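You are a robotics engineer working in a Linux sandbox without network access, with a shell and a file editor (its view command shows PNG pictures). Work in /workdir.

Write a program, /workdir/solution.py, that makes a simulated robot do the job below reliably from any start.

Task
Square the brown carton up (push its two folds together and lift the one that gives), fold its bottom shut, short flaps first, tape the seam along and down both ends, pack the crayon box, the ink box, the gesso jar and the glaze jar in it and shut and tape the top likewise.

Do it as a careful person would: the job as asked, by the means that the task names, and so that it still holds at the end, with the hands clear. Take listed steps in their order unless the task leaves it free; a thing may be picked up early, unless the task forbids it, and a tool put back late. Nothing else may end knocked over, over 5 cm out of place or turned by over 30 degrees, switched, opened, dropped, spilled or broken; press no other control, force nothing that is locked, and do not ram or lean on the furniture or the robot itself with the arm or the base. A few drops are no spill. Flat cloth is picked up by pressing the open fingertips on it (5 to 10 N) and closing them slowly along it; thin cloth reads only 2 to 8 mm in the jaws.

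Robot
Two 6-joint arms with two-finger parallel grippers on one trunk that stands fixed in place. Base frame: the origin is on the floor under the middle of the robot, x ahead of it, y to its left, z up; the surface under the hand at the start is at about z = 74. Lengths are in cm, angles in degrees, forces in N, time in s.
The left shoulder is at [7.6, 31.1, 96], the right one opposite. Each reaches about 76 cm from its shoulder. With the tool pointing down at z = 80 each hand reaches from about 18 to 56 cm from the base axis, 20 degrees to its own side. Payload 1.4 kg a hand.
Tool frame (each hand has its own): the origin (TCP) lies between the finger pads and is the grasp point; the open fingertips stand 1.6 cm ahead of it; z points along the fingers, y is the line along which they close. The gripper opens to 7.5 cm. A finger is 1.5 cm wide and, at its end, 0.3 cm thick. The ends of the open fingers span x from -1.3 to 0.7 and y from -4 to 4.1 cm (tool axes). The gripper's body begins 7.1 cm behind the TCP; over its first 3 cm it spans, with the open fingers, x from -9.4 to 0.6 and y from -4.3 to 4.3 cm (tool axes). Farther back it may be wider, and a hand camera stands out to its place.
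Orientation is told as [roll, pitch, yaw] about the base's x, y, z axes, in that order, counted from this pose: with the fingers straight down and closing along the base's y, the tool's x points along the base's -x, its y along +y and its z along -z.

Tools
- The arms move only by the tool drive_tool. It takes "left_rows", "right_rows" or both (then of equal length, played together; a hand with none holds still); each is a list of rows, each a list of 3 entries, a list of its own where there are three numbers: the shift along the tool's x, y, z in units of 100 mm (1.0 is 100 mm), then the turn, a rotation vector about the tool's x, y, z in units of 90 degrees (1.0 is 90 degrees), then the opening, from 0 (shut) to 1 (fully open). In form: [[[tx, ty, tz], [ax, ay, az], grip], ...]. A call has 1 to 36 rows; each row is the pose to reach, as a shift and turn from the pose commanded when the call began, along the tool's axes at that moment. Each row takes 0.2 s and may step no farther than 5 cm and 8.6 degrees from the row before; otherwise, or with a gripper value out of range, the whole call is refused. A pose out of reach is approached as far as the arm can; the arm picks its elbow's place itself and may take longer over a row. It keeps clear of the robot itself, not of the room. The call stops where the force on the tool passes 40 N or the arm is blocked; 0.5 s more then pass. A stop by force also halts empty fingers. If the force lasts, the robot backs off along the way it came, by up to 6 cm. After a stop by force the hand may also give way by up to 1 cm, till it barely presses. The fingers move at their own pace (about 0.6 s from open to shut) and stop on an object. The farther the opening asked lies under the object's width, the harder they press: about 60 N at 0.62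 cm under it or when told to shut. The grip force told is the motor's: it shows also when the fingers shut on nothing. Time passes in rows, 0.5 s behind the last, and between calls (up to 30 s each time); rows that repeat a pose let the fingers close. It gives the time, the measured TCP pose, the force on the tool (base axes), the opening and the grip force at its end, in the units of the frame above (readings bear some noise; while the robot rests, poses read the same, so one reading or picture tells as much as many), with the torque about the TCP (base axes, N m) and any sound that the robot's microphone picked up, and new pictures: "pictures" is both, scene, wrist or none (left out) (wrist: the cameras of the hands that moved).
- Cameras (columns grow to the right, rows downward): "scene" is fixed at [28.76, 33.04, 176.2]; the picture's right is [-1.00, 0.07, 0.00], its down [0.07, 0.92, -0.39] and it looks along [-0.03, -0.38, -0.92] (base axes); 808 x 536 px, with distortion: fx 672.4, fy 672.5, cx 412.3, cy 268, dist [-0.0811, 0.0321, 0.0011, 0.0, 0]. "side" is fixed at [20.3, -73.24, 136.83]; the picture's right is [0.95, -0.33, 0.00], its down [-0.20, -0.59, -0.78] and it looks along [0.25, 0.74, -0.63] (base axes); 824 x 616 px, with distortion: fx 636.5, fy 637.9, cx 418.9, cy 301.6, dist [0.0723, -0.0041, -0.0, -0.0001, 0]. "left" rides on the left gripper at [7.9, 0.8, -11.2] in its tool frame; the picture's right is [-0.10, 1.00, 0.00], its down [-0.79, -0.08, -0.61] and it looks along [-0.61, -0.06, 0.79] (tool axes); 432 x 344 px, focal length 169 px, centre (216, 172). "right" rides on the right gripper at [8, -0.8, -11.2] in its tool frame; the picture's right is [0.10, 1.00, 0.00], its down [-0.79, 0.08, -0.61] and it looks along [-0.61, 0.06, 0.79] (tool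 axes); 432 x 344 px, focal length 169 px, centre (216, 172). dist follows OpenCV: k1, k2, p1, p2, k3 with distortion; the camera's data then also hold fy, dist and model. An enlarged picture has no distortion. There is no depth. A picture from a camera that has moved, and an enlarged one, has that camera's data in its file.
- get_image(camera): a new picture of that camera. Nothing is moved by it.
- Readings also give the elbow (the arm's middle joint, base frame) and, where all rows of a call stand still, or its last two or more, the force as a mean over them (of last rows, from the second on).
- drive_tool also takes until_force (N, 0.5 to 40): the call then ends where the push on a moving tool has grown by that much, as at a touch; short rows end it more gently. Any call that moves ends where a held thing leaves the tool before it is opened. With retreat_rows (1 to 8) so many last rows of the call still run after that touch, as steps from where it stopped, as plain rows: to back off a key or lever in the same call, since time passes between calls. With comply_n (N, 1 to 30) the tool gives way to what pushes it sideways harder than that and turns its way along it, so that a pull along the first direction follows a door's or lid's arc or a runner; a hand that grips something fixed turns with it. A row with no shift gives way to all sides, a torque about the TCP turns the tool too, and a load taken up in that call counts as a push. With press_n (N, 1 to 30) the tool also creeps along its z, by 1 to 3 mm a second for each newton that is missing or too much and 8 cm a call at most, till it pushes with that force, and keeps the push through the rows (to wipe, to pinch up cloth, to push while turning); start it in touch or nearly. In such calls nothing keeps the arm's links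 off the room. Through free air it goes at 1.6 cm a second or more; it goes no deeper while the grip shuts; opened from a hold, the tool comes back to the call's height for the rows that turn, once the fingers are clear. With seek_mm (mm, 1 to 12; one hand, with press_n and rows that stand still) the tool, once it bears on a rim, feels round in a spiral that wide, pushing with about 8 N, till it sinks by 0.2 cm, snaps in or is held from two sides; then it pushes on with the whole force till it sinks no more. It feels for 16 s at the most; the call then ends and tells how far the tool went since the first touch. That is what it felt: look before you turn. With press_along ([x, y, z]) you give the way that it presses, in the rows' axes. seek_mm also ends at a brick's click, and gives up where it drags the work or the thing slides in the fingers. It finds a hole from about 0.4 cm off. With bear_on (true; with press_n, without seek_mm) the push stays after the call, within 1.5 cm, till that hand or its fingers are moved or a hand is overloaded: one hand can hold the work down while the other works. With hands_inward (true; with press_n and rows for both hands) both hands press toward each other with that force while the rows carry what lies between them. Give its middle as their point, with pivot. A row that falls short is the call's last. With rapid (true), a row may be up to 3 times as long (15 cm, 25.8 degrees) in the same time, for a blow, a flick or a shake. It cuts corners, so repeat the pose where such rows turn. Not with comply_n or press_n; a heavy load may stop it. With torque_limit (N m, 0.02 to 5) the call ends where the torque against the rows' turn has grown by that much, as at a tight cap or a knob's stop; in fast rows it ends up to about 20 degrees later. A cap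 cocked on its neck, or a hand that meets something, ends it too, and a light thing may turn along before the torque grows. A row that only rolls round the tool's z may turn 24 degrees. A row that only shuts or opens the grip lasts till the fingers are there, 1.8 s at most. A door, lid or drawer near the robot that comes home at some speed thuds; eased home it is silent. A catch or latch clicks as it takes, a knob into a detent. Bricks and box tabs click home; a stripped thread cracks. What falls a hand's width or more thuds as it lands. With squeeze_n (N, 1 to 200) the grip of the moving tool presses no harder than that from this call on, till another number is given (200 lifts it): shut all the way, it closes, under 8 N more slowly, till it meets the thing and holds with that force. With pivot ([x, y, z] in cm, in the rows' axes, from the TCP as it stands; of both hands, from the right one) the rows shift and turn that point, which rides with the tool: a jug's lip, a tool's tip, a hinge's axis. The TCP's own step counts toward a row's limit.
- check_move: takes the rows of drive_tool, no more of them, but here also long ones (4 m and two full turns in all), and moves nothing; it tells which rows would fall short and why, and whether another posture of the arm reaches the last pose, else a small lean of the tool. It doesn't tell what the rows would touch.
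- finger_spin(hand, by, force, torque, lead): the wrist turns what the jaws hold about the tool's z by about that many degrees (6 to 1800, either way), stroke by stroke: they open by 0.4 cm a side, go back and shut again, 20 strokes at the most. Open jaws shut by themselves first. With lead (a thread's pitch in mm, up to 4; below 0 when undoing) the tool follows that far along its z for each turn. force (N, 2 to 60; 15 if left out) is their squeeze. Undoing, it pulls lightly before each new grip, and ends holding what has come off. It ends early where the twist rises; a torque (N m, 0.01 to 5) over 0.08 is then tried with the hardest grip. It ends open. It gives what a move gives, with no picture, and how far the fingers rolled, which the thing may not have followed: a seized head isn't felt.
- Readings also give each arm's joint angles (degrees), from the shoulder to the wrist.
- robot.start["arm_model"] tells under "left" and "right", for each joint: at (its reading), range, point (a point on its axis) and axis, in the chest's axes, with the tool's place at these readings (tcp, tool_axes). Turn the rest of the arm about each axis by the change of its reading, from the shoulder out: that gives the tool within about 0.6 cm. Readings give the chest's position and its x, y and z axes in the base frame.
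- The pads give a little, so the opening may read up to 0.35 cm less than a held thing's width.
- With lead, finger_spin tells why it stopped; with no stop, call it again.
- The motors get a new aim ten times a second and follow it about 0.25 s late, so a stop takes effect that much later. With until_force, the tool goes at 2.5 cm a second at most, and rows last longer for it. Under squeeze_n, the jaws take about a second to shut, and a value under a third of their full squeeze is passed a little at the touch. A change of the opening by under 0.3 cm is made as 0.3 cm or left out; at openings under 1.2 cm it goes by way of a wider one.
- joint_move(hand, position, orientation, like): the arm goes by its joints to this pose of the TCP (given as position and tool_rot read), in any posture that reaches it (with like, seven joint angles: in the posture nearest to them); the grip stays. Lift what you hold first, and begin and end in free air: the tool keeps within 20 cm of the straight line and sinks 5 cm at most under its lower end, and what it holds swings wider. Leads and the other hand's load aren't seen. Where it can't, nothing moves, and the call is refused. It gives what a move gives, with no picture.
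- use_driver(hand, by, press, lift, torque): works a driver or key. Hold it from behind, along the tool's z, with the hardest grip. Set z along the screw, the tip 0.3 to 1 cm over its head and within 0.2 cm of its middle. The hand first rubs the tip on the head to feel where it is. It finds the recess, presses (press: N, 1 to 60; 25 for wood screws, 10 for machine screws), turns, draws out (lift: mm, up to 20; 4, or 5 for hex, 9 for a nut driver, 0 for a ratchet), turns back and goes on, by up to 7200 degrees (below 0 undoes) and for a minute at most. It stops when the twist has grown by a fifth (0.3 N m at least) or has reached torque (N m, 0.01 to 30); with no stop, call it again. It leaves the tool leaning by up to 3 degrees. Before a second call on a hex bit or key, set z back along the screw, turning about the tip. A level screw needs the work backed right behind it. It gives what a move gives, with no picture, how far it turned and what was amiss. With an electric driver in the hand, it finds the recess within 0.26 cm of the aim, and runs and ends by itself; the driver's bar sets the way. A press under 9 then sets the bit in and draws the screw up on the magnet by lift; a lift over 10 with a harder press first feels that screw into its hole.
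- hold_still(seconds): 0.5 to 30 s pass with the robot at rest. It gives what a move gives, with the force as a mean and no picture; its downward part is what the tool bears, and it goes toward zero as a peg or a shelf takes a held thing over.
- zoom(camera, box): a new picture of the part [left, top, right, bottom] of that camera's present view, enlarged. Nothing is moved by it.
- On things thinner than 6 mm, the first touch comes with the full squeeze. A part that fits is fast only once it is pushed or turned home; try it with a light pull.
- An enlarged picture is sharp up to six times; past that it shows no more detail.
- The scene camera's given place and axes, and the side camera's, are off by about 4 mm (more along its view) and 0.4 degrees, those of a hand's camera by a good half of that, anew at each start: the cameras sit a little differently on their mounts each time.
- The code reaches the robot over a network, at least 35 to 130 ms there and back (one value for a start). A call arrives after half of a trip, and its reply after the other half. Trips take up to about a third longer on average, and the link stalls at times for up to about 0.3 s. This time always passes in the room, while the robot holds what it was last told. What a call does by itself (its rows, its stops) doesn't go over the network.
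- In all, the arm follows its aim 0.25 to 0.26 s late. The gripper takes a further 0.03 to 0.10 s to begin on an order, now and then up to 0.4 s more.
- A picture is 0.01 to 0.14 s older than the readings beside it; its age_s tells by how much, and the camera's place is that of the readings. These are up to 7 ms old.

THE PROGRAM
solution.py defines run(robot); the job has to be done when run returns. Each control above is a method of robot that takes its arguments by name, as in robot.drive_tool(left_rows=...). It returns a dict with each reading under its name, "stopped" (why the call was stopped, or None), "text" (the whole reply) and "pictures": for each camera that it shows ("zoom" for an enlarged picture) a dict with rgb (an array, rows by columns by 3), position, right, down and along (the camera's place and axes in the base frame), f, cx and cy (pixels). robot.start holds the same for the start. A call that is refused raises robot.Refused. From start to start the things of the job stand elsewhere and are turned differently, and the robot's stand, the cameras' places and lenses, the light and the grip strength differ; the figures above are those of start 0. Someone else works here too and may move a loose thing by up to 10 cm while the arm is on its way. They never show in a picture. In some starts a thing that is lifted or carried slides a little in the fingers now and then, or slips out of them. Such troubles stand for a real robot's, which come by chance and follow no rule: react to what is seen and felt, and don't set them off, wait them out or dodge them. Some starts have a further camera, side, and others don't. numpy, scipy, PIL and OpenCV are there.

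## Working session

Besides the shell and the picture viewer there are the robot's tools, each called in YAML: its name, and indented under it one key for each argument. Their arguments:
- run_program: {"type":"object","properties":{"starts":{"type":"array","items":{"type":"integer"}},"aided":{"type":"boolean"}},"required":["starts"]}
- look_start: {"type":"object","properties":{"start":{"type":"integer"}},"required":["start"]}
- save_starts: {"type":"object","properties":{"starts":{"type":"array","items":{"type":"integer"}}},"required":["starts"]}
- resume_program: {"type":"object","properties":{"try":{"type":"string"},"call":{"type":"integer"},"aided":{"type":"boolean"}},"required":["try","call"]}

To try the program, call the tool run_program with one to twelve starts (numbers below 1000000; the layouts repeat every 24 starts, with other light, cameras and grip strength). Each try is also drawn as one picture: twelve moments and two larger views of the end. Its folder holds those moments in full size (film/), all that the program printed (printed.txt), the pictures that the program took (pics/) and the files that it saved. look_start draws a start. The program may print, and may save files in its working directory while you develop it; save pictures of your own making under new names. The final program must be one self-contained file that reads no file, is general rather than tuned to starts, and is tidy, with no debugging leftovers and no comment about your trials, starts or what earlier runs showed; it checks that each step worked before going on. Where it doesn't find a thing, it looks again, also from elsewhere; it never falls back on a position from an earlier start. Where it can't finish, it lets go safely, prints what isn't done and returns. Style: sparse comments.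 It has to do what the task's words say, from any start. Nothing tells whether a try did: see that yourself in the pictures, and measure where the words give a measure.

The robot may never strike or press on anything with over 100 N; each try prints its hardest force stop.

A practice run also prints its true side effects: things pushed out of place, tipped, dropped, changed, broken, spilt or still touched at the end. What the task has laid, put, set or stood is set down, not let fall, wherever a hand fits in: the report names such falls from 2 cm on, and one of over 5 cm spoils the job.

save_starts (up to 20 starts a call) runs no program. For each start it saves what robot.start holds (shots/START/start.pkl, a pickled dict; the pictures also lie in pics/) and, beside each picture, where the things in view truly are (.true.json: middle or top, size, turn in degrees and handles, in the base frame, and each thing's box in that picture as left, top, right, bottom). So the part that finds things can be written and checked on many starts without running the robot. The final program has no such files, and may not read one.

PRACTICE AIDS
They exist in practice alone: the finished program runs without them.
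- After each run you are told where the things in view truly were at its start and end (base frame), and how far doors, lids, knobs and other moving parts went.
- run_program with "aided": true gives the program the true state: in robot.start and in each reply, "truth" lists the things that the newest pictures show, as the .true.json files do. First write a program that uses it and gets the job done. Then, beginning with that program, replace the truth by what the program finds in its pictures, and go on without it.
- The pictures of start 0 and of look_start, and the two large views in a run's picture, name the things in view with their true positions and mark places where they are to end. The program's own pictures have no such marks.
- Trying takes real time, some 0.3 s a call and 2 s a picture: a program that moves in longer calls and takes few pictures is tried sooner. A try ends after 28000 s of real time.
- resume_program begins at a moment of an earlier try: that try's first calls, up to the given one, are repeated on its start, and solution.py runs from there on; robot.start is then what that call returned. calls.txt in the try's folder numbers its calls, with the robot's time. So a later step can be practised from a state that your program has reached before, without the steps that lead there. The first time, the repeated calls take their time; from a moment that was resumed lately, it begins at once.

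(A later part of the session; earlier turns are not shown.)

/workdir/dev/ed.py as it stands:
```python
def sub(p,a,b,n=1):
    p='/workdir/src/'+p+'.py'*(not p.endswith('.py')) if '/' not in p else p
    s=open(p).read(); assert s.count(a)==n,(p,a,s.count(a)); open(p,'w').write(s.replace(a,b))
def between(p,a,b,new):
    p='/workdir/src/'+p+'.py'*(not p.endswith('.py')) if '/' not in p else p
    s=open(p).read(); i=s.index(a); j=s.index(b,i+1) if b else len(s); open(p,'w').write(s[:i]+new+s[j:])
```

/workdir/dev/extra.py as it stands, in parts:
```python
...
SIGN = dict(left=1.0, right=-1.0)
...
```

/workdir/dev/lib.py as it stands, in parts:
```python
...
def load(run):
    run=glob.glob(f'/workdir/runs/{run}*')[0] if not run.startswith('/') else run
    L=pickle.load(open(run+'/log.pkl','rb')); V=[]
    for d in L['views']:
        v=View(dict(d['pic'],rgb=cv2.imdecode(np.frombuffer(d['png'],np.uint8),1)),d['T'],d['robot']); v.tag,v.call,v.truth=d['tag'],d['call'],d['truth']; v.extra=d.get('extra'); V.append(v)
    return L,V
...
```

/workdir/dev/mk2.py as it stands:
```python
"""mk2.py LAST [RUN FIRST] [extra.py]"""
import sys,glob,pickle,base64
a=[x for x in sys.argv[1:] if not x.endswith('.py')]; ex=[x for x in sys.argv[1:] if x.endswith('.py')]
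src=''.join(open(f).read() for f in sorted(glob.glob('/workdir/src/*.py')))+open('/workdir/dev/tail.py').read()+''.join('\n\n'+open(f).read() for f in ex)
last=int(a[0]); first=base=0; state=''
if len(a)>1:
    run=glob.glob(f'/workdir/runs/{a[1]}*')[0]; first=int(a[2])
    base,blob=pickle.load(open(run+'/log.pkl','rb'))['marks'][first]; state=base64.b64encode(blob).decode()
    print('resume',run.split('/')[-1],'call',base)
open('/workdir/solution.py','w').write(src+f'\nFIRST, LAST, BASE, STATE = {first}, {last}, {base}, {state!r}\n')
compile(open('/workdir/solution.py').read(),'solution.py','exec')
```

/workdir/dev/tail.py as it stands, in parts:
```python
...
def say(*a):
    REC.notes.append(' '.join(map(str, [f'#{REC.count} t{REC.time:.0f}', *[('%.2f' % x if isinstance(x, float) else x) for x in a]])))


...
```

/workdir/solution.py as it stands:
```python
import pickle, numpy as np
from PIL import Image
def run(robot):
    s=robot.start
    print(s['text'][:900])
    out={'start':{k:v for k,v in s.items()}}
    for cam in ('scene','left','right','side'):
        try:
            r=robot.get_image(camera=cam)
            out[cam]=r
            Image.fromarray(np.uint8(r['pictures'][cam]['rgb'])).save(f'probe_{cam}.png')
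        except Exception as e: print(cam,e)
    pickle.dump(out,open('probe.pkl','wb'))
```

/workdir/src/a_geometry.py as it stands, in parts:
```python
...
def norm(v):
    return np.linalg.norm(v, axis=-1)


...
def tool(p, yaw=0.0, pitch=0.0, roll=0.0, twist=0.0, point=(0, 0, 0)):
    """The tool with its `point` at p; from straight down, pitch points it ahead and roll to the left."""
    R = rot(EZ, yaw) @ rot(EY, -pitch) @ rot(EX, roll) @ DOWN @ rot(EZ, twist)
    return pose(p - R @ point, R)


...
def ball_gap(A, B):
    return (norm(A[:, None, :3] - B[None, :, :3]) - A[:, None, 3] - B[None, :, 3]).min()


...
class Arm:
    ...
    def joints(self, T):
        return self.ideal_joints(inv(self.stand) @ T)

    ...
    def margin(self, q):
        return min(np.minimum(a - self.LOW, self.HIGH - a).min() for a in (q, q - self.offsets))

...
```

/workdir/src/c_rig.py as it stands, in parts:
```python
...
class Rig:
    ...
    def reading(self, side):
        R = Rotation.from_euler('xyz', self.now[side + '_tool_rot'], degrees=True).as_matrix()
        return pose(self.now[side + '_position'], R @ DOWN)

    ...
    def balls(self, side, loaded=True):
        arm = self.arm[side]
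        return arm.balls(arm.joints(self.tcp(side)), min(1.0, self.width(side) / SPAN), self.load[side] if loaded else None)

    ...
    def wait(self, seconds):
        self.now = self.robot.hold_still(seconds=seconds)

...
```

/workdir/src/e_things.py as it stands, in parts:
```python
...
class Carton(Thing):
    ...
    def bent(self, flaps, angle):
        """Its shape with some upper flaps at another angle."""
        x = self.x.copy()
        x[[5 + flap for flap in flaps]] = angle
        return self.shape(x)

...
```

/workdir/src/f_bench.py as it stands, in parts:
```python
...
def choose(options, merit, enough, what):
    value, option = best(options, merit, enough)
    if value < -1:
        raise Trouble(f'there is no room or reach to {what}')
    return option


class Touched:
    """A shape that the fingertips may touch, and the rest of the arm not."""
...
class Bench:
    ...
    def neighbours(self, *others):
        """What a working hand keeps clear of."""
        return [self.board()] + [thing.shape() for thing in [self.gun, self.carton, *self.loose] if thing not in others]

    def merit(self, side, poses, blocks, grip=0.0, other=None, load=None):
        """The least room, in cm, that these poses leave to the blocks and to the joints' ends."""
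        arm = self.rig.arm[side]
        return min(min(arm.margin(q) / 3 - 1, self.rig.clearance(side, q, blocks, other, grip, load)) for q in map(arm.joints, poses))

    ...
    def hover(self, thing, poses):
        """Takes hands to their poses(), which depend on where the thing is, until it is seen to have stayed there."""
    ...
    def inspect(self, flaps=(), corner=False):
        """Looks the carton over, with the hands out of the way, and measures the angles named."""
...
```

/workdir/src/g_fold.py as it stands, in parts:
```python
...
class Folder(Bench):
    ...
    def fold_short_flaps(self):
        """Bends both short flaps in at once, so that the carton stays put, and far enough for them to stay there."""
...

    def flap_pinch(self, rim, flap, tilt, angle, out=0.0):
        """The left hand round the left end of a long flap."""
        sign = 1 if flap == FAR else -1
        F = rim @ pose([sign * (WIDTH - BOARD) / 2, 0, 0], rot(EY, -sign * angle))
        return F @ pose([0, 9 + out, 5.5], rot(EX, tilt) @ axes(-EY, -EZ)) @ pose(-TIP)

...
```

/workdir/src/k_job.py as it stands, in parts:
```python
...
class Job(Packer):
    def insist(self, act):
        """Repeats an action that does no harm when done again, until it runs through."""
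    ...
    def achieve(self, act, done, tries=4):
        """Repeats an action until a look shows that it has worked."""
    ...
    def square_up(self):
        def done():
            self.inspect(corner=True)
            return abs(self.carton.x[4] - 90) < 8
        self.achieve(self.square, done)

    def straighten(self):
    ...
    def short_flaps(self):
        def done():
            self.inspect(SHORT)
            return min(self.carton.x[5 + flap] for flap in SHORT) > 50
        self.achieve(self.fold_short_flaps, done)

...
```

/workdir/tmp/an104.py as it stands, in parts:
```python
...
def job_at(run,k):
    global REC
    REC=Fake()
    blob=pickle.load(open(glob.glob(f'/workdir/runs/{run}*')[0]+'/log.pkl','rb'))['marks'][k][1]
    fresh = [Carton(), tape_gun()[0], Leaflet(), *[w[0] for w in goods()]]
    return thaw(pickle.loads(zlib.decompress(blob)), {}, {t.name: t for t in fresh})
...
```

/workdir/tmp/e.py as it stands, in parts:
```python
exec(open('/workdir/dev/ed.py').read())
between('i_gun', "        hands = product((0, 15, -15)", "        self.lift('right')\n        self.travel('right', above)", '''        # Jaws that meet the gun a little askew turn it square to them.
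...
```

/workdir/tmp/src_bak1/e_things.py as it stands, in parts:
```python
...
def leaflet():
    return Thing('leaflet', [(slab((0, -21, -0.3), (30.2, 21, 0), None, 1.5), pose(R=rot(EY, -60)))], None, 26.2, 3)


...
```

```bash
cd /workdir; cat > tmp/an131.py <<'EOF'
__name__='x'
exec(open('/workdir/tmp/an104.py').read())
def study(j):
    c=j.carton; rig=j.rig
    def finger(side, stance, angle, off=0.0, up=0.0):
        way, pitch, lean, yaw, along = stance
        p = [way * (WIDTH / 2 - BOARD - 6.3 * sin(angle) - off), SIGN[side] * along, 6.3 * cos(angle) + up]
        return c.rim() @ tool(p, -SIGN[side]*yaw, pitch, -SIGN[side] * lean, point=TIP)
    blocks=j.neighbours(c)
    sh={a:blocks+[Touched(c.bent(LONG,a))] for a in (0,-30)}
    for side in SIGN:
        for way in (1,-1):
            res=[]
            for st in product([way],(0,15,30,45),(15,30,45),(0,30,60),(2,)):
                m=min(j.merit(side,[finger(side,st,0,2.5,5),finger(side,st,0,2.5)],sh[0]),j.merit(side,[finger(side,st,0)],sh[0]),j.merit(side,[finger(side,st,-30)],sh[-30]))
                res.append((round(m,1),st[1:4]))
            res.sort(reverse=True)
            print(side,way,res[:7])
for run,k in (('095_start619',14),('095_start619',3),('069_start113',14),('069_start120',3),('064_start76',14)):
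    j=job_at(run,k); print(run,k,j.carton.x, j.leaflet.x); study(j)
EOF
python3 tmp/an131.py
```

```text
095_start619 14 [ 41.55 -23.05  10.    74.05  90.4    0.     0.     0.     0.  ] [ 63.9  -26.75   0.    74.05]
left 1 [(-0.1, (45, 30, 30)), (-0.5, (30, 45, 0)), (-0.7, (45, 45, 30)), (-0.7, (15, 45, 0)), (-1.1, (45, 15, 30)), (-1.6, (45, 30, 0)), (-2.2, (45, 45, 0))]
left -1 [(0.6, (15, 45, 30)), (0.4, (45, 30, 60)), (0.4, (15, 30, 0)), (0.3, (45, 45, 60)), (0.3, (45, 15, 60)), (0.3, (30, 45, 30)), (0.2, (45, 15, 30))]
right 1 [(1.0, (15, 15, 0)), (0.8, (30, 15, 30)), (0.8, (30, 15, 0)), (0.4, (15, 30, 0)), (0.2, (30, 30, 0)), (-0.1, (45, 30, 30)), (-0.4, (15, 45, 0))]
right -1 [(1.0, (15, 15, 30)), (0.9, (0, 15, 0)), (0.8, (15, 15, 0)), (0.7, (30, 15, 60)), (0.7, (30, 15, 30)), (0.7, (30, 15, 0)), (0.4, (15, 30, 0))]
095_start619 3 [ 41.8  -18.95   2.85  74.05  93.6    0.     0.     0.     0.  ] [ 63.9  -26.75   0.    74.05]
left 1 [(-0.5, (30, 45, 0)), (-1.5, (45, 30, 0)), (-2.5, (45, 45, 0)), (-4.8, (45, 30, 30)), (-5.8, (45, 45, 30)), (-6.5, (45, 15, 30)), (-10.2, (45, 15, 0))]
left -1 [(0.4, (45, 30, 60)), (0.3, (45, 15, 60)), (0.3, (45, 15, 0)), (0.3, (30, 45, 30)), (0.2, (45, 15, 30)), (0.2, (30, 30, 30)), (0.1, (30, 30, 0))]
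right 1 [(0.8, (30, 15, 30)), (0.8, (30, 15, 0)), (0.4, (15, 30, 0)), (0.2, (30, 30, 0)), (-0.1, (45, 30, 30)), (-0.2, (15, 15, 0)), (-0.4, (15, 45, 0))]
right -1 [(0.8, (15, 15, 0)), (0.7, (30, 15, 30)), (0.7, (30, 15, 0)), (0.4, (15, 30, 0)), (0.3, (45, 15, 60)), (0.3, (45, 15, 0)), (0.2, (45, 15, 30))]
069_start113 14 [ 43.95 -19.9   13.5   73.9   90.2    0.     0.     0.     0.  ] [ 63.55 -16.65   0.3   73.9 ]
left 1 [(-0.1, (45, 30, 30)), (-0.4, (15, 45, 0)), (-0.5, (30, 45, 0)), (-0.7, (45, 45, 30)), (-1.1, (45, 15, 30)), (-1.6, (45, 30, 0)), (-1.6, (30, 30, 0))]
left -1 [(0.6, (15, 45, 30)), (0.4, (45, 30, 60)), (0.4, (15, 30, 0)), (0.3, (45, 45, 60)), (0.3, (45, 15, 60)), (0.3, (45, 15, 0)), (0.3, (30, 45, 30))]
right 1 [(1.0, (15, 15, 0)), (0.8, (30, 15, 30)), (0.8, (30, 15, 0)), (0.2, (30, 30, 0)), (-0.1, (45, 30, 30)), (-0.5, (30, 45, 0)), (-0.8, (45, 15, 0))]
right -1 [(1.0, (15, 15, 30)), (0.9, (0, 15, 0)), (0.8, (15, 15, 0)), (0.7, (30, 15, 30)), (0.7, (30, 15, 0)), (0.4, (30, 15, 60)), (0.4, (15, 30, 0))]
069_start120 3 [ 42.85 -11.4    1.2   73.65  91.     0.     0.     0.     0.  ] [ 53.4  -16.45  -0.15  73.65]
left 1 [(0.2, (30, 30, 0)), (-0.1, (45, 30, 30)), (-0.5, (30, 45, 0)), (-0.7, (45, 45, 30)), (-0.8, (45, 15, 0)), (-1.1, (45, 15, 30)), (-1.6, (45, 30, 0))]
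left -1 [(0.7, (30, 15, 30)), (0.7, (30, 15, 0)), (0.6, (15, 45, 30)), (0.4, (45, 30, 60)), (0.4, (15, 30, 0)), (0.3, (45, 15, 60)), (0.3, (45, 15, 0))]
right 1 [(0.8, (30, 15, 30)), (0.8, (30, 15, 0)), (0.3, (45, 15, 60)), (0.3, (15, 30, 0)), (0.2, (30, 30, 0)), (-0.1, (45, 30, 30)), (-0.4, (15, 45, 0))]
right -1 [(0.8, (15, 15, 30)), (0.8, (15, 15, 0)), (0.7, (30, 15, 60)), (0.7, (30, 15, 30)), (0.7, (30, 15, 0)), (0.4, (15, 30, 0)), (0.3, (45, 15, 60))]
064_start76 14 [ 44.85 -17.4   18.95  73.55  90.     0.     0.     0.     0.  ] [ 68.95 -11.7   -0.3   73.55]
left 1 [(0.2, (30, 30, 0)), (0.1, (45, 15, 60)), (-0.1, (45, 30, 30)), (-0.4, (15, 45, 0)), (-0.5, (30, 45, 0)), (-0.7, (45, 45, 30)), (-1.1, (45, 15, 30))]
left -1 [(0.6, (15, 45, 30)), (0.4, (45, 30, 60)), (0.4, (15, 30, 0)), (0.3, (45, 45, 60)), (0.3, (45, 15, 60)), (0.3, (30, 45, 30)), (0.2, (45, 15, 30))]
right 1 [(1.0, (15, 15, 0)), (0.8, (30, 15, 30)), (0.8, (30, 15, 0)), (0.2, (30, 30, 0)), (-0.1, (45, 30, 30)), (-0.5, (30, 45, 0)), (-0.8, (45, 15, 0))]
right -1 [(1.0, (15, 15, 30)), (0.9, (0, 15, 0)), (0.8, (15, 15, 0)), (0.7, (30, 15, 30)), (0.7, (30, 15, 0)), (0.4, (15, 30, 0)), (0.3, (45, 15, 60))]
```

```bash
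cd /workdir; cat > tmp/e1.py <<'EOF'
exec(open('/workdir/dev/ed.py').read())
sub('g_fold','''    def flap_pinch(self, rim''','''    def spread_long_flaps(self):
        """Bends both long flaps outward at once: one that leans in bars the way of the short ones."""
        rig, carton, last = self.rig, self.carton, -40

        def finger(side, stance, angle, off=0.0, up=0.0):
            sign, (yaw, pitch, lean) = SIGN[side], stance
            p = [-sign * (WIDTH / 2 - BOARD - 6.3 * sin(angle) - off), 0, 6.3 * cos(angle) + up]
            return carton.rim() @ tool(p, -sign * yaw, pitch, -sign * lean, point=TIP)

        def stance(side):
            shapes = {a: self.neighbours(carton) + [Touched(carton.bent(LONG, a))] for a in (0, last)}
            room = lambda stance: min(self.merit(side, [finger(side, stance, 0, 2.5, up) for up in (0, 6)], shapes[0]),
                                      *(self.merit(side, [finger(side, stance, a)], shapes[a]) for a in shapes))
            return choose(product((30, 45, 15, 60), (30, 15, 45), (20, 30, 45)), room, 0.3, 'spread the long flaps')

        rig.grip = dict.fromkeys(SIGN, 0.0)
        self.hover(carton, lambda: {side: finger(side, stance(side), 0, 2.5, 6) for side in SIGN})
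        stances = {side: stance(side) for side in SIGN}
        note('stances', *stances.values())
        fingers = lambda *where: {side: finger(side, stances[side], *where) for side in SIGN}
        rig.glide(fingers(0, 2.5), *map(fingers, np.linspace(0, last, 5)), cm=1)
        rig.wait(CREASE)
        rig.glide(fingers(0, 2.5), fingers(0, 2.5, 6), cm=1.5)
        self.inspect(LONG)

    def flap_pinch(self, rim''')
sub('k_job','''        def done():
            self.inspect(SHORT)
            return min(self.carton.x[5 + flap] for flap in SHORT) > 50
        self.achieve(self.fold_short_flaps, done)
''','''        reached = []

        def act():
            if reached and reached[-1] < 25:
                self.spread_long_flaps()
            self.fold_short_flaps()

        def done():
            self.inspect(SHORT)
            reached.append(min(self.carton.x[5 + flap] for flap in SHORT))
            return reached[-1] > 50
        self.achieve(act, done, 5)
''')
EOF
python3 tmp/e1.py
cat > tmp/an132.py <<'EOF'
__name__='x'
exec(open('/workdir/tmp/an104.py').read())
for run in ('095_start619','069_start113','069_start120','064_start76','064_start73','064_start74','064_start75','064_start77','064_start78','064_start79','064_start81','064_start82','069_start114','069_start115','069_start117','069_start118'):
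  for k in (3,14):
    j=job_at(run,k); rig=j.rig; out=[]
    note=lambda *a: out.append(a[1:])
    j.hover=lambda *a: None; j.inspect=lambda *a: None; rig.wait=lambda s: None
    gaps=[]
    def glide(*st,**kw):
        for s in st:
            B={side: rig.arm[side].balls(rig.arm[side].joints(T),0.0) for side,T in s.items()}
            gaps.append((ball_gap(B['left'],B['right']),min(rig.arm[side].margin(rig.arm[side].joints(T)) for side,T in s.items()), min(b.gap(B[side]) for b in j.neighbours(j.carton) for side in B)))
    rig.glide=glide
    try: j.spread_long_flaps()
    except Trouble as t: print(t)
    print(run,k,j.carton.x[:3],out,np.min(gaps,0) if gaps else None)
EOF
python3 tmp/an132.py
```

```text
095_start619 3 [ 41.8  -18.95   2.85] [((30, 30, 45), (30, 30, 20))] [ 1.42  6.44 18.59]
095_start619 14 [ 41.55 -23.05  10.  ] [((30, 30, 45), (30, 30, 20))] [ 1.42 16.79 14.39]
069_start113 3 [ 41.35 -13.     1.2 ] [((30, 30, 20), (30, 30, 20))] [ 1.01 13.06 18.36]
069_start113 14 [ 43.95 -19.9   13.5 ] [((30, 30, 45), (30, 30, 20))] [ 1.42 11.45 12.93]
069_start120 3 [ 42.85 -11.4    1.2 ] [((30, 30, 20), (30, 30, 20))] [1.01 6.71 9.53]
069_start120 14 [ 41.1  -23.2   11.65] [((30, 30, 45), (30, 30, 20))] [ 1.42 16.04  6.95]
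064_start76 3 [ 48.75 -11.45   0.15] [((30, 45, 20), (30, 45, 30))] [ 5.34 15.62 17.54]
064_start76 14 [ 44.85 -17.4   18.95] [((30, 30, 45), (30, 30, 20))] [ 1.42  9.08 14.06]
064_start73 3 [ 41.9 -11.3   2.4] [((30, 30, 20), (30, 30, 20))] [ 1.01 11.96 18.74]
064_start73 14 [ 42.6  -20.85  10.05] [((30, 30, 45), (30, 30, 20))] [ 1.42 18.06 12.52]
064_start74 3 [ 46.75 -11.55  -1.65] [((15, 30, 30), (45, 45, 20))] [ 3.03  2.59 18.25]
064_start74 14 [ 42.1  -21.8   16.05] [((30, 30, 45), (30, 30, 20))] [ 1.42  9.8  12.52]
064_start75 3 [ 41.85 -11.45   1.35] [((30, 30, 20), (30, 30, 20))] [ 1.01 14.37 18.37]
064_start75 14 [ 41.2  -15.85  18.5 ] [((30, 30, 20), (30, 30, 20))] [ 0.22 18.08 13.64]
064_start77 3 [ 41.   -12.95   0.3 ] [((30, 30, 20), (30, 30, 20))] [ 1.01 15.59 15.37]
064_start77 14 [ 40.05 -22.05  10.45] [((30, 30, 45), (30, 30, 20))] [ 1.42 19.86 12.03]
064_start78 3 [ 41.3 -11.4   1.8] [((30, 30, 20), (30, 30, 20))] [ 1.01 15.72 19.49]
064_start78 14 [ 44.9 -17.4  19.1] [((30, 30, 45), (15, 30, 20))] [ 0.41 25.99 12.52]
064_start79 3 [ 41.55 -14.45   0.  ] [((30, 30, 45), (30, 30, 20))] [ 1.42 13.26 14.68]
064_start79 14 [ 42.3 -22.4  13.2] [((60, 45, 30), (30, 30, 20))] [ 0.98 13.92 10.04]
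064_start81 3 [ 42.45 -11.65  -0.6 ] [((30, 30, 20), (30, 30, 20))] [ 1.01  9.24 18.74]
064_start81 14 [ 41.3  -16.85  20.6 ] [((30, 30, 20), (30, 30, 20))] [-1.33  9.94 12.73]
064_start82 3 [ 42.15 -11.25   1.8 ] [((30, 30, 20), (30, 30, 20))] [ 1.01 13.52 18.14]
064_start82 14 [ 43.8  -20.75  12.6 ] [((30, 30, 45), (30, 30, 20))] [ 1.42 14.35 11.25]
069_start114 3 [ 46.3  -11.55  -0.15] [((30, 30, 45), (15, 30, 20))] [ 0.41  7.8  19.62]
069_start114 14 [ 44.8  -17.2   17.75] [((30, 30, 45), (15, 30, 20))] [ 0.41 26.53 12.14]
069_start115 3 [ 41.9  -18.95   3.  ] [((30, 30, 45), (30, 30, 20))] [ 1.42  6.42 18.59]
069_start115 14 [ 41.05 -23.05   9.1 ] [((30, 30, 45), (30, 30, 20))] [ 1.42 18.46 14.39]
069_start117 3 [ 46.5  -17.45   0.9 ] [((30, 45, 20), (15, 30, 20))] [ 2.64 12.24 18.67]
069_start117 14 [ 45.3 -20.4  12.9] [((30, 30, 45), (15, 30, 20))] [ 0.41 27.21 14.39]
069_start118 3 [ 41.05 -11.45   0.9 ] [((30, 30, 20), (30, 30, 20))] [ 1.01 16.29 19.49]
069_start118 14 [ 43.9  -16.95  18.2 ] [((30, 30, 20), (30, 30, 20))] [-0.78 12.35 13.02]
```

```bash
cd /workdir; cat > tmp/e2.py <<'EOF'
exec(open('/workdir/dev/ed.py').read())
sub('g_fold',"- off), 0, 6.3 * cos(angle) + up]","- off), 2.5 * sign, 6.3 * cos(angle) + up]")
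sub('g_fold',"product((30, 45, 15, 60), (30, 15, 45), (20, 30, 45))","product((40, 30, 55, 15), (30, 15, 45), (20, 30, 45))")
EOF
python3 tmp/e2.py; python3 tmp/an132.py
cat > dev/h_top.py <<'EOF'
def _go(job):
    rig = job.rig; rig.now = REC.start; rig.sent = {s: rig.reading(s) for s in SIGN}; rig.aims = {}; rig.adrift = set(SIGN)
    job.insist(job.recover)
    job.inspect()
    job.short_flaps()
    say('TRUE', {n: t['now'] for n, t in REC.truth.items() if 'top flap' in n})
STEPS[14] = ('short', _go)
EOF
python3 dev/mk2.py 16 095_start619 14 dev/h_top.py
```

```text
095_start619 3 [ 41.8  -18.95   2.85] [((30, 30, 30), (15, 30, 20))] [ 4.39  8.   18.69]
095_start619 14 [ 41.55 -23.05  10.  ] [((30, 15, 45), (30, 30, 20))] [ 4.32 13.21 14.39]
069_start113 3 [ 41.35 -13.     1.2 ] [((40, 30, 20), (30, 30, 20))] [ 4.31 11.48 18.41]
069_start113 14 [ 43.95 -19.9   13.5 ] [((40, 30, 20), (15, 30, 20))] [ 3.27 10.43 11.73]
069_start120 3 [ 42.85 -11.4    1.2 ] [((40, 30, 20), (30, 30, 20))] [4.31 9.49 9.48]
069_start120 14 [ 41.1  -23.2   11.65] [((30, 30, 20), (30, 30, 20))] [2.15 4.69 6.51]
064_start76 3 [ 48.75 -11.45   0.15] [((15, 30, 30), (40, 45, 20))] [ 6.79 12.75 18.25]
064_start76 14 [ 44.85 -17.4   18.95] [((40, 30, 20), (15, 30, 20))] [ 3.   11.52 12.39]
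064_start73 3 [ 41.9 -11.3   2.4] [((40, 30, 20), (30, 30, 20))] [ 4.31 10.7  18.74]
064_start73 14 [ 42.6  -20.85  10.05] [((40, 30, 20), (30, 30, 20))] [ 4.31  8.52 11.36]
064_start74 3 [ 46.75 -11.55  -1.65] [((15, 30, 20), (15, 30, 20))] [ 4.62  3.64 18.74]
064_start74 14 [ 42.1  -21.8   16.05] [((40, 30, 20), (30, 30, 20))] [ 1.62  5.75 11.36]
064_start75 3 [ 41.85 -11.45   1.35] [((40, 30, 20), (30, 30, 20))] [ 4.31 12.94 18.37]
064_start75 14 [ 41.2  -15.85  18.5 ] [((40, 30, 20), (30, 30, 20))] [ 3.88 14.71 12.39]
064_start77 3 [ 41.   -12.95   0.3 ] [((40, 30, 20), (40, 30, 20))] [ 4.83  4.03 14.96]
064_start77 14 [ 40.05 -22.05  10.45] [((40, 30, 20), (40, 30, 20))] [ 3.39  6.65 10.16]
064_start78 3 [ 41.3 -11.4   1.8] [((40, 30, 20), (40, 30, 20))] [ 4.83  4.18 18.82]
064_start78 14 [ 44.9 -17.4  19.1] [((40, 30, 20), (15, 30, 20))] [ 2.88 18.86 11.39]
064_start79 3 [ 41.55 -14.45   0.  ] [((40, 30, 20), (30, 30, 20))] [ 4.31  8.54 14.68]
064_start79 14 [ 42.3 -22.4  13.2] [((30, 15, 45), (30, 30, 20))] [ 4.32 10.16  9.54]
064_start81 3 [ 42.45 -11.65  -0.6 ] [((40, 30, 20), (30, 30, 20))] [ 4.31  8.31 18.74]
064_start81 14 [ 41.3  -16.85  20.6 ] [((40, 30, 20), (30, 30, 20))] [ 2.57  6.09 11.5 ]
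064_start82 3 [ 42.15 -11.25   1.8 ] [((40, 30, 20), (30, 30, 20))] [ 4.31 12.17 18.21]
064_start82 14 [ 43.8  -20.75  12.6 ] [((30, 15, 45), (30, 30, 20))] [ 4.32  4.21 10.1 ]
069_start114 3 [ 46.3  -11.55  -0.15] [((30, 30, 20), (15, 30, 20))] [ 3.76  3.91 19.37]
069_start114 14 [ 44.8  -17.2   17.75] [((40, 30, 20), (15, 30, 20))] [ 3.19 21.63 10.98]
069_start115 3 [ 41.9  -18.95   3.  ] [((55, 45, 30), (15, 30, 20))] [ 5.09 17.7  18.63]
069_start115 14 [ 41.05 -23.05   9.1 ] [((30, 30, 20), (40, 30, 20))] [ 2.76  4.64 14.39]
069_start117 3 [ 46.5  -17.45   0.9 ] [((15, 30, 30), (15, 30, 20))] [ 5.54  3.98 18.69]
069_start117 14 [ 45.3 -20.4  12.9] [((30, 15, 45), (15, 30, 20))] [ 4.05  6.02 13.97]
069_start118 3 [ 41.05 -11.45   0.9 ] [((40, 30, 20), (40, 30, 20))] [ 4.83  5.21 19.37]
069_start118 14 [ 43.9  -16.95  18.2 ] [((40, 30, 20), (30, 30, 20))] [ 3.35  9.26 11.84]
resume 095_start619 call 400
```

resume_program:
  try: "094_start619"
  call: 414
  aided: true

```text
start 619: the program ran to its end; ended at 1176 s after 91 calls; force stops 1, the hardest at 41 N; side effects: none; picture: runs/098_start619/film.png
truly, at the start (base frame, cm): brown carton middle [42.1, -18.9, 74.2], turned -69.0 degrees; crayon box middle [40.7, 8.4, 75.2], turned -151.0 degrees; brown carton inside top [37.9, -20.6, 82.3], turned -69.0 degrees; ink box middle [60.3, -0.8, 75.8], turned -171.0 degrees; gesso jar middle [41.1, -0.5, 76.0], turned -92.0 degrees; glaze jar middle [54.1, 6.4, 76.0], turned -4.0 degrees; brown carton left bottom flap middle [32.8, -19.3, 74.8], turned to 0.0 degrees (shut 90.0, open 0.0); brown carton front bottom flap middle [33.6, -22.3, 74.2], turned to 0.0 degrees (shut 90.0, open 0.0); brown carton left wall middle [41.0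, -16.1, 74.8], turned to 2.0 degrees (shut 90.0, open 0.0); brown carton back bottom flap middle [39.3, -37.2, 75.1], turned to 0.0 degrees (shut 90.0, open 0.0); brown carton back wall middle [47.9, -33.9, 75.1], turned to 178.0 degrees (shut 90.0, open 0.0); brown carton right bottom flap middle [40.8, -39.8, 74.5], turned to -0.0 degrees (shut 90.0, open 0.0); brown carton left top flap middle [49.1, -13.0, 74.8], turned to 0.0 degrees (shut 90.0, open 0.0); brown carton front top flap middle [50.6, -15.6, 74.2], turned to 0.0 degrees (shut 90.0, open 0.0); brown carton right wall middle [49.0, -36.7, 74.5], turned to 2.0 degrees (shut 90.0, open 0.0); brown carton back top flap middle [56.4, -30.5, 75.1], turned to 0.0 degrees (shut 90.0, open 0.0)
truly, at the end (base frame, cm): brown carton middle [47.4, -10.2, 79.2], turned -46.0 degrees; crayon box middle [40.4, -10.3, 75.9], turned -51.0 degrees; brown carton inside top [41.6, -16.0, 74.8], turned -46.0 degrees; ink box middle [35.6, -13.8, 76.5], turned -43.0 degrees; glaze jar middle [44.0, -22.9, 76.7], turned -51.0 degrees; brown carton back top flap middle [37.6, -19.9, 87.4], turned to 40.7 degrees (shut 90.0, open 0.0); brown carton left top flap middle [36.6, -10.9, 84.2], turned to 86.5 degrees (shut 90.0, open 0.0); brown carton front top flap middle [45.5, -12.1, 87.3], turned to 41.9 degrees (shut 90.0, open 0.0); brown carton back wall middle [35.7, -21.7, 79.2], turned to 90.2 degrees (shut 90.0, open 0.0); brown carton left wall middle [33.7, -8.0, 79.2], turned to 89.8 degrees (shut 90.0, open 0.0); brown carton right top flap middle [46.5, -21.1, 84.2], turned to 86.4 degrees (shut 90.0, open 0.0); brown carton left bottom flap middle [36.6, -10.9, 74.5], turned to 89.7 degrees (shut 90.0,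 open 0.0); brown carton back bottom flap middle [38.6, -18.9, 74.2], turned to 90.0 degrees (shut 90.0, open 0.0); brown carton right wall middle [49.4, -24.0, 79.2], turned to 89.8 degrees (shut 90.0, open 0.0); brown carton front bottom flap middle [44.5, -13.1, 74.2], turned to 90.0 degrees (shut 90.0, open 0.0); red tape gun middle [49.1, -53.7, 76.9], turned 31.0 degrees
truly, parts that move: brown carton left bottom flap turns from 90 (shut) to 0 (open) degrees: 0 at the start, 0 to 89.7 on the way, 89.7 at the end; brown carton front bottom flap turns from 90 (shut) to 0 (open) degrees: 0 at the start, 0 to 90 on the way, 90 at the end; brown carton left wall turns from 90 (shut) to 0 (open) degrees: 2 at the start, 2 to 89.8 on the way, 89.8 at the end; brown carton back bottom flap turns from 90 (shut) to 0 (open) degrees: 0 at the start, 0 to 90 on the way, 90 at the end; brown carton back wall turns from 90 (shut) to 0 (open) degrees: 178 at the start, 90.2 to 178 on the way, 90.2 at the end; brown carton right bottom flap turns from 90 (shut) to 0 (open) degrees: -0 at the start, -0 to 89.7 on the way, 89.7 at the end; brown carton left top flap turns from 90 (shut) to 0 (open) degrees: 0 at the start, -1.5 to 120.6 on the way, 86.5 at the end; brown carton front top flap turns from 90 (shut) to 0 (open) degrees: 0 at the start, -26.1 to 77.2 on the way, 41.9 at the end
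ok 491 1175 215
```

```bash
cd /workdir; cut -c1-330 runs/098_start619/notes.txt | sed "s/'left bottom.*'right bottom': 89//; s/axis \[[^]]*\]//"
```

```text
#400 t965 == 14 short
#409 t976   see carton [ 41.15 -23.25   8.8   74.05  90.     0.     0.     0.     0.  ] q 0.39 3 true [ 41.6  -23.25  79.2 ]  age 0 corner 89.80 yaw -81.00 tilt 90 {'back top': 3, 'right bottom': 89, 'left bottom': 89, 'back bottom': 90}
#414 t986   see carton [ 41.1  -23.35   8.8   74.05  89.6    0.     0.     0.     0.  ] q 0.34 3 true [ 41.6  -23.25  79.2 ]  age 0 corner 89.80 yaw -81.00 tilt 90 {'back top': 3, 'right bottom': 89, 'left bottom': 89, 'back bottom': 90, 'front bottom': 90}
#414 t986    . stances (22, 17, -0.5) (22, 17, -0.5)
#415 t993 STOP stopped in row 16 (right hand): the force on the tool passed its limit at 41 N (the readings are from after the stop); the commanded pose is
#415 t993 PRINT Trying again: a move was cut short: stopped in row 16 (right hand): the force on the tool passed its limit at 41 N (the readings are from after the stop); the commanded pose is now the measured one.
#426 t1007   see carton [ 41.   -22.35   8.35  74.05  87.2    0.     2.     0.     2.  ] q 0.33 3 true [ 41.5 -22.5  79.2]  age 0 corner 89.80 yaw -82.00 tilt 90 {'back top': 3, 'right bottom': 89, 'left bottom': 89, 'back bottom': 90, 'front bottom': 90}
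#431 t1017   see carton [ 41.   -22.65   8.2   74.05  90.8    0.     2.     0.     2.  ] q 0.35 3 true [ 41.5 -22.5  79.2]  age 0 corner 89.80 yaw -82.00 tilt 90 {'back top': 3, 'right bottom': 89, 'left bottom': 89, 'back bottom': 90, 'front bottom': 90}
#431 t1017    . stances (40, 30, 20) (40, 30, 20)
#439 t1041   see carton [ 40.75 -22.75   9.55  74.05  89.2  -14.     2.   -10.     2.  ] q 0.43 3 true [ 41.25 -22.55  79.2 ]  age 0 corner 89.80 yaw -81.00 tilt 90 {'back top': -8, 'front top': -12, 'right bottom': 89, 'left bottom': 89, 'back bottom': 90, 'front bottom': 90}
#444 t1053   see carton [ 40.75 -22.8    9.85  74.05  90.   -14.     2.   -10.     2.  ] q 0.41 3 true [ 41.25 -22.55  79.2 ]  age 0 corner 89.80 yaw -81.00 tilt 90 {'back top': -8, 'front top': -12, 'right bottom': 89, 'left bottom': 89, 'back bottom': 90, 'front bottom': 90}
#444 t1053    . stances (38, 25, 1) (30, 25, -0.5)
#452 t1078   see carton [ 40.8  -22.8    9.55  74.05  89.2  -14.    74.   -10.    74.  ] q 0.44 3 true [ 41.25 -22.55  79.2 ]  age 0 corner 89.80 yaw -81.00 tilt 90 {'right top': 72, 'left top': 71, 'back top': -8, 'front top': -12, 'right bottom': 89, 'left bottom': 89, 'back bottom': 90, 'front bottom': 90}
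#452 t1078 TRUE {'right top flap': 72.2, 'left top flap': 71.9, 'back top flap': -8.8, 'front top flap': -12.4}
#452 t1078 == 15 fold the near top flap
#457 t1088   see carton [ 40.8  -22.85   9.4   74.05  90.   -14.    74.   -10.    74.  ] q 0.36 3 true [ 41.25 -22.55  79.2 ]  age 0 corner 89.80 yaw -81.00 tilt 90 {'right top': 72, 'left top': 71, 'back top': -8, 'front top': -12, 'right bottom': 89, 'left bottom': 89, 'back bottom': 90, 'front bottom': 90}
#457 t1088    . tilt 10 None
#473 t1128   see carton [ 41.3  -22.45   9.55  74.05  90.   -14.    74.    42.    74.  ] q 0.37 3 true [ 41.9  -22.35  79.2 ]  age 0 corner 89.80 yaw -81.00 tilt 90 {'right top': 86, 'left top': 86, 'back top': 40, 'front top': -12, 'right bottom': 89, 'left bottom': 89, 'back bottom': 90, 'front bottom': 90}
#473 t1128 == 16 fold the far top flap
#477 t1136   see carton [ 41.3  -22.55   8.35  74.05  90.   -14.    74.    42.    74.  ] q 0.33 3 true [ 41.9  -22.35  79.2 ]  age 0 corner 89.80 yaw -81.00 tilt 90 {'right top': 86, 'left top': 86, 'back top': 40, 'front top': -12, 'right bottom': 89, 'left bottom': 89, 'back bottom': 90, 'front bottom': 90}
#477 t1136    . tilt 28 [ 41. -16.  45.]
#491 t1175   see carton [ 41.   -16.2   44.4   74.05  89.8   42.    74.    42.    74.  ] q 0.47 3 true [ 41.55 -16.    79.2 ]  age 0 corner 89.80 yaw -46.00 tilt 90 {'right top': 86, 'left top': 86, 'back top': 40, 'front top': 41, 'right bottom': 89, 'left bottom': 89, 'back bottom': 90, 'front bottom': 90}
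```

```bash
cd /workdir; cp -r src tmp/src_bak13; for s in 612 613 614 615 616 617 618 620 621 622 623; do echo "== $s"; cut -c1-200 runs/094_start$s/printed.txt; done; sed -n '40,80p' runs/094_start615/calls.txt | paste - - - -; sed -n 1,22p runs/095_start615/notes.txt | cut -c1-200
```

```text
== 612
Trying again: a move was cut short: out of reach.
The carton is packed and taped.
== 613
The carton is packed and taped.
== 614
Trying again: a move was cut short: stopped in row 1 (left hand): the held thing left the tool; the commanded pose is now the measured one.
The carton is packed and taped.
== 615
Trying again: a move was cut short: stopped in row 8 (left hand): the force on the tool passed its limit at 47 N (the readings are from after the stop); the commanded pose is now the measured one.
The carton is packed and taped.
== 616
The carton is packed and taped.
== 617
Trying again: the carton did not give.
Trying again: a fingertip slipped off its fold.
The carton is packed and taped.
== 618
Trying again: the fingers missed the ink box.
The carton is packed and taped.
== 620
The carton is packed and taped.
== 621
Trying again: the fingers missed the crayon box.
Trying again: the ink box is out of reach.
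The carton is packed and taped.
== 622
Trying again: there is no room or reach to move the crayon box.
Trying again: a move was cut short: stopped in row 4 (left hand): the held thing left the tool; the commanded pose is now the measured one.
The carton is packed and taped.
== 623
Trying again: the fingers came down on the glaze jar.
The carton is packed and taped.
40 62.8 s drive_tool	41 62.9 s get_image	42 68.0 s drive_tool	43 68.1 s get_image
44 70.2 s drive_tool	45 70.3 s get_image	46 73.1 s drive_tool	47 73.1 s get_image
48 77.1 s drive_tool	49 77.1 s get_image	50 77.2 s zoom	51 95.0 s drive_tool
52 97.8 s drive_tool	53 97.8 s zoom	54 97.9 s zoom	55 97.9 s zoom
56 102.2 s drive_tool	57 103.4 s drive_tool	58 105.2 s drive_tool	59 107.4 s drive_tool
60 108.9 s drive_tool	61 110.3 s drive_tool	62 112.3 s drive_tool	63 113.7 s drive_tool
64 116.4 s drive_tool	65 117.2 s joint_move	66 119.6 s drive_tool	67 120.3 s joint_move
68 120.4 s zoom	69 120.4 s zoom	70 120.5 s zoom	71 141.3 s drive_tool
72 143.7 s drive_tool	73 143.7 s zoom	74 143.9 s zoom	75 144.0 s zoom
76 148.5 s drive_tool	77 150.4 s drive_tool	78 151.4 s drive_tool	79 152.2 s drive_tool
80 153.1 s drive_tool			
#0 t0 == 0 find the things
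#50 t77 table 73.55 front 28.00 leaflet [ 59.1  -11.65   0.    73.55] ('cart', [43.3, -11.6, 0.0]) ('tape', [49.2, -39.9, 0.0]) ('cray', [42.8, 17.5, 94.0]) ('ink ', [55.0, 24.3, -9.0]) ('gess', [31.0
#50 t77 == 1 square the carton up
#55 t101   see carton [ 43.95 -11.6    0.3   73.55  -1.2    0.     0.     0.     0.  ] q 0.39 3 true [ 44.   -11.5   74.65] axis [-1.  0.  0.] age 0 corner 2.00 yaw -90.00 tilt 0 {}
#59 t111    . touch {'left': -0.15, 'right': -0.16} [-13.4, 14.8, 29.2] [-10.1, -5.7, 18.2]
#60 t112    . touch {'left': -0.14, 'right': -0.15} [-13.1, 14.0, 26.7] [-9.3, -5.4, 16.8]
#63 t114    . settled [-3.89  0.56  0.46] [ -4.05 -38.52   1.17] {'left': array([-0.05,  0.07, -0.07]), 'right': array([-0.08, -0.06, -0.04])}
#64 t116    . touching [-4.02  0.4   0.28] [ -4.2  -37.37   1.03]
#65 t123    . slack -0.33
#76 t157   poor fit carton [41.65 -9.1   6.6  73.55 43.4   0.    0.    0.    0.  ] 0.08
#76 t157   poor fit carton [38.   -1.85 -0.15 73.55 21.6   0.    0.    0.    0.  ] 0.16
#76 t157   poor fit carton [ 38.4  -20.1    0.3   73.55   2.4    0.     0.     0.     0.  ] 0.14
#76 t157   see carton [ 40.75 -12.5    1.65  73.55  87.6    0.     0.     0.     0.  ] q 0.58 3 true [ 41.35 -12.4   82.4 ] axis [-1.   -0.03  0.  ] age 0 corner 87.70 yaw -88.00 tilt 0 {}
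#76 t157 == 2 turn its bottom up
#81 t186   see carton [ 40.8  -12.55   1.5   73.55  88.4    0.     0.     0.     0.  ] q 0.57 3 true [ 41.35 -12.4   82.4 ] axis [-1.   -0.03  0.  ] age 0 corner 87.70 yaw -88.00 tilt 0 {}
#81 t186    . stances [ 41.  -11.5   0. ] ((62, -5), 40, 0) ((62, -5), 40, 0)
#91 t210   poor fit carton [ 45.8  -10.85   1.35  73.55  87.6    0.     0.     0.     0.  ] 0.17
#91 t210    . tip 182.81 -89.87
#91 t210   see carton [ 41.4  -11.55   1.5   73.55  93.4    0.     0.     0.     0.  ] q 0.43 3 true [ 41.75 -11.35  87.1 ] axis [0. 0. 1.] age 0 corner 86.40 yaw -89.00 tilt 90 {}
#91 t210 == 3 fold the short bottom flaps
#96 t233   see carton [ 41.45 -11.45   1.5   73.55  94.     0.     0.     0.     0.  ] q 0.46 3 true [ 41.75 -11.35  87.1 ] axis [0. 0. 1.] age 0 corner 86.40 yaw -89.00 tilt 90 {}
#96 t233    . stances (22, 17, -0.5) (30, 25, -0.5)
```

```bash
cd /workdir; cat > tmp/an133.py <<'EOF'
import glob,re,numpy as np,pickle
rows=[]
for f in sorted(glob.glob('runs/0[6-9]*/notes.txt')):
    ls=[l for l in open(f) if '. touch {' in l]
    if len(ls)<2: continue
    l=ls[0]
    n=[float(x) for x in re.findall(r'-?\d+\.\d+',l.split('touch')[1])]
    n2=[float(x) for x in re.findall(r'-?\d+\.\d+',ls[1].split('touch')[1])]
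    if len(n)!=8: continue
    c=int(l.split()[0][1:])
    L=pickle.load(open(f.replace('notes.txt','log.pkl'),'rb'))['log']
    b=[r for r in L if r['call']==c-1][0]
    rows.append((f.split('/')[1],n[0],n[1],np.linalg.norm(n[2:5]),np.linalg.norm(n[5:8]),n2[0],n2[1],np.linalg.norm(n2[2:5]),np.linalg.norm(n2[5:8]),np.linalg.norm(b['left_contact_force']),np.linalg.norm(b['right_contact_force'])))
for r in rows: print(r[0],' '.join('%6.2f'%x for x in r[1:]))
EOF
python3 tmp/an133.py | tail -62
```

```text
069_start100  -0.32  -0.40   5.49   5.81  -0.36  -0.38   8.44   7.10   2.10   1.30
069_start102  -0.04   0.06  11.45  15.67  -0.04   0.06   8.81  10.05   1.22   1.21
069_start106  -0.23  -0.03   6.85  10.55  -0.22  -0.04   7.63   9.08   0.54   0.86
069_start110  -0.08  -0.39   3.57   5.34  -0.08  -0.36   1.62  10.84   1.42   1.09
069_start113  -0.29  -0.37   7.88   5.81  -0.26  -0.36   7.82   7.02   0.91   0.64
069_start114  -0.16  -0.34  20.41   3.21  -0.17  -0.32  18.40   6.64   1.52   1.57
069_start115  -0.23  -0.10  13.93   7.88  -0.23  -0.12  15.29   5.54   0.78   1.39
069_start117   0.02   0.00  19.53   8.57   0.03   0.01  17.18   6.89   0.95   0.54
069_start118  -0.32  -0.19   8.14   6.02  -0.31  -0.19   9.59   4.94   0.95   1.75
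069_start120  -0.35  -0.15   7.34  10.24  -0.32  -0.16   8.99   9.61   0.88   0.73
069_start128  -0.24  -0.15   7.39   5.93  -0.23  -0.15   7.00   6.71   1.21   1.56
069_start98  -0.00  -0.16  19.33   4.35   0.01  -0.16  13.72   5.76   1.15   0.60
071_start312  -0.25  -0.21   5.73  11.98  -0.27  -0.20   7.95  11.80   1.49   1.67
071_start314  -0.20  -0.12  12.58   6.24  -0.20  -0.11  13.03   6.47   1.74   1.12
071_start316  -0.07  -0.01   8.86   6.84  -0.07   0.00   6.27   5.75   1.97   0.83
071_start318  -0.15  -0.08   9.29  12.39  -0.17  -0.06  10.42   9.66   0.46   0.95
071_start319  -0.26  -0.18  11.46   7.07  -0.24  -0.18  11.23   7.07   1.98   1.59
071_start320  -0.33  -0.45   5.96   4.70  -0.32  -0.44   7.72   3.50   2.07   0.40
071_start322  -0.31  -0.21   4.74   5.77  -0.29  -0.21   7.20   4.59   2.31   0.41
071_start329  -0.18  -0.14   9.99   6.00  -0.19  -0.16  10.56   7.05   0.71   0.65
071_start330  -0.22  -0.30  15.09   5.41  -0.21  -0.30  12.83   7.14   0.67   0.98
071_start331  -0.22  -0.08  13.60   4.40  -0.21  -0.12  13.06   5.75   0.59   3.06
071_start333  -0.11   0.02  13.68   7.75  -0.14   0.01  16.09   5.30   1.41   0.66
071_start334  -0.23  -0.27  11.34   6.21  -0.23  -0.25  11.93   6.05   1.10   1.24
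074_start409  -0.10  -0.24  12.44   5.54  -0.12  -0.23  12.38   5.03   1.12   1.80
074_start411  -0.15  -0.09   8.43   9.31  -0.16  -0.08   8.99   8.32   1.49   0.46
074_start413  -0.16  -0.10  11.17   7.89  -0.17  -0.08  11.58   6.90   1.34   0.83
074_start417  -0.09  -0.09   8.46   8.19  -0.09  -0.08   7.93   7.03   1.04   0.36
074_start419  -0.17  -0.48  18.46   2.96  -0.18  -0.49  18.37   4.85   1.04   1.18
074_start420  -0.19  -0.04  18.22   6.81  -0.19  -0.03  20.82   5.35   0.65   0.76
074_start421  -0.01  -0.07  11.45  10.48   0.02  -0.06   6.58   6.78   0.82   0.78
074_start422  -0.24  -0.07   9.48  10.90  -0.23  -0.08   8.44   9.17   0.92   1.36
074_start423  -0.13  -0.23  14.26   9.81  -0.15  -0.22  14.93   9.63   1.77   1.22
074_start424  -0.31  -0.03   6.54  21.19  -0.33  -0.02   7.19  15.98   1.58   1.14
074_start428  -0.06  -0.10  13.76  11.69  -0.07  -0.08  11.19   6.89   1.48   0.62
074_start431  -0.21  -0.13   8.41   6.67  -0.21  -0.09   8.98   5.86   1.79   1.53
075_start504  -0.40  -0.05   9.51  12.87  -0.37  -0.06  13.32   6.51   1.04   0.94
075_start505   0.10  -0.21   4.94   7.33   0.03  -0.20   3.18   7.44   0.81   1.24
075_start506  -0.17  -0.38  13.70   5.54  -0.15  -0.35  12.16   6.41   0.81   1.07
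075_start507  -0.27  -0.10   8.81  11.41  -0.28  -0.08  12.47   8.14   0.68   0.85
075_start509  -0.19   0.04   9.02  12.53  -0.20   0.07  10.37   7.78   2.02   1.95
075_start511  -0.13  -0.05  11.94  10.74  -0.16  -0.05  12.41   6.39   0.41   1.11
075_start513  -0.07  -0.11   9.16   9.04  -0.07  -0.11   8.15   9.32   0.60   0.99
075_start515  -0.09  -0.38  17.83   3.92  -0.11  -0.40  15.85   4.70   1.21   2.59
075_start517  -0.18  -0.37   8.19   5.67  -0.18  -0.38   8.93   8.31   0.71   1.17
075_start521  -0.23  -0.16   7.01   8.70  -0.22  -0.17   7.24   8.92   1.59   1.40
075_start524  -0.24   0.07  16.27  13.48  -0.22   0.06  18.66   7.33   0.87   0.72
075_start527  -0.27  -0.15   9.95   6.91  -0.27  -0.16  11.34   5.55   0.60   0.85
091_start600  -0.28  -0.23   8.01  10.73  -0.26  -0.23   9.48  11.07   0.83   1.64
091_start601  -0.24  -0.30  10.40   5.47  -0.24  -0.30  12.70   5.17   0.30   1.62
091_start602  -0.09  -0.36  16.81   4.40  -0.09  -0.37  12.59   5.48   0.91   1.40
091_start603  -0.04  -0.04   8.69   8.04  -0.02  -0.02   7.06   5.89   0.64   0.85
091_start604  -0.38  -0.38   6.92   4.72  -0.36  -0.34   8.05   7.66   1.49   1.60
091_start605  -0.16  -0.10   8.08   6.24  -0.17  -0.10   7.22   7.37   0.88   1.33
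091_start606  -0.10   0.04  11.60  11.83  -0.08   0.06   7.96   8.88   1.53   0.24
091_start607  -0.22  -0.18   9.78   7.99  -0.26  -0.18  10.78   8.11   0.99   1.04
091_start608  -0.14  -0.21   6.23   3.60  -0.14  -0.21   6.20   3.77   2.24   2.41
091_start609  -0.04  -0.06   9.69   8.62  -0.03  -0.05   8.48   7.36   1.32   1.41
091_start610  -0.10   0.06   9.85  12.88  -0.13   0.05   9.60   9.83   0.66   0.78
091_start611  -0.20  -0.06  18.04   9.77  -0.20  -0.06  20.24   5.61   1.22   1.07
095_start615  -0.15  -0.16  35.37  21.58  -0.14  -0.15  32.87  19.95   1.17   1.33
095_start619  -0.34  -0.04  15.87   6.22  -0.36  -0.05  19.05   5.59   0.28   0.36
```

```bash
cd /workdir; python3 dev/mk2.py 18
```

```text
(no output)
```

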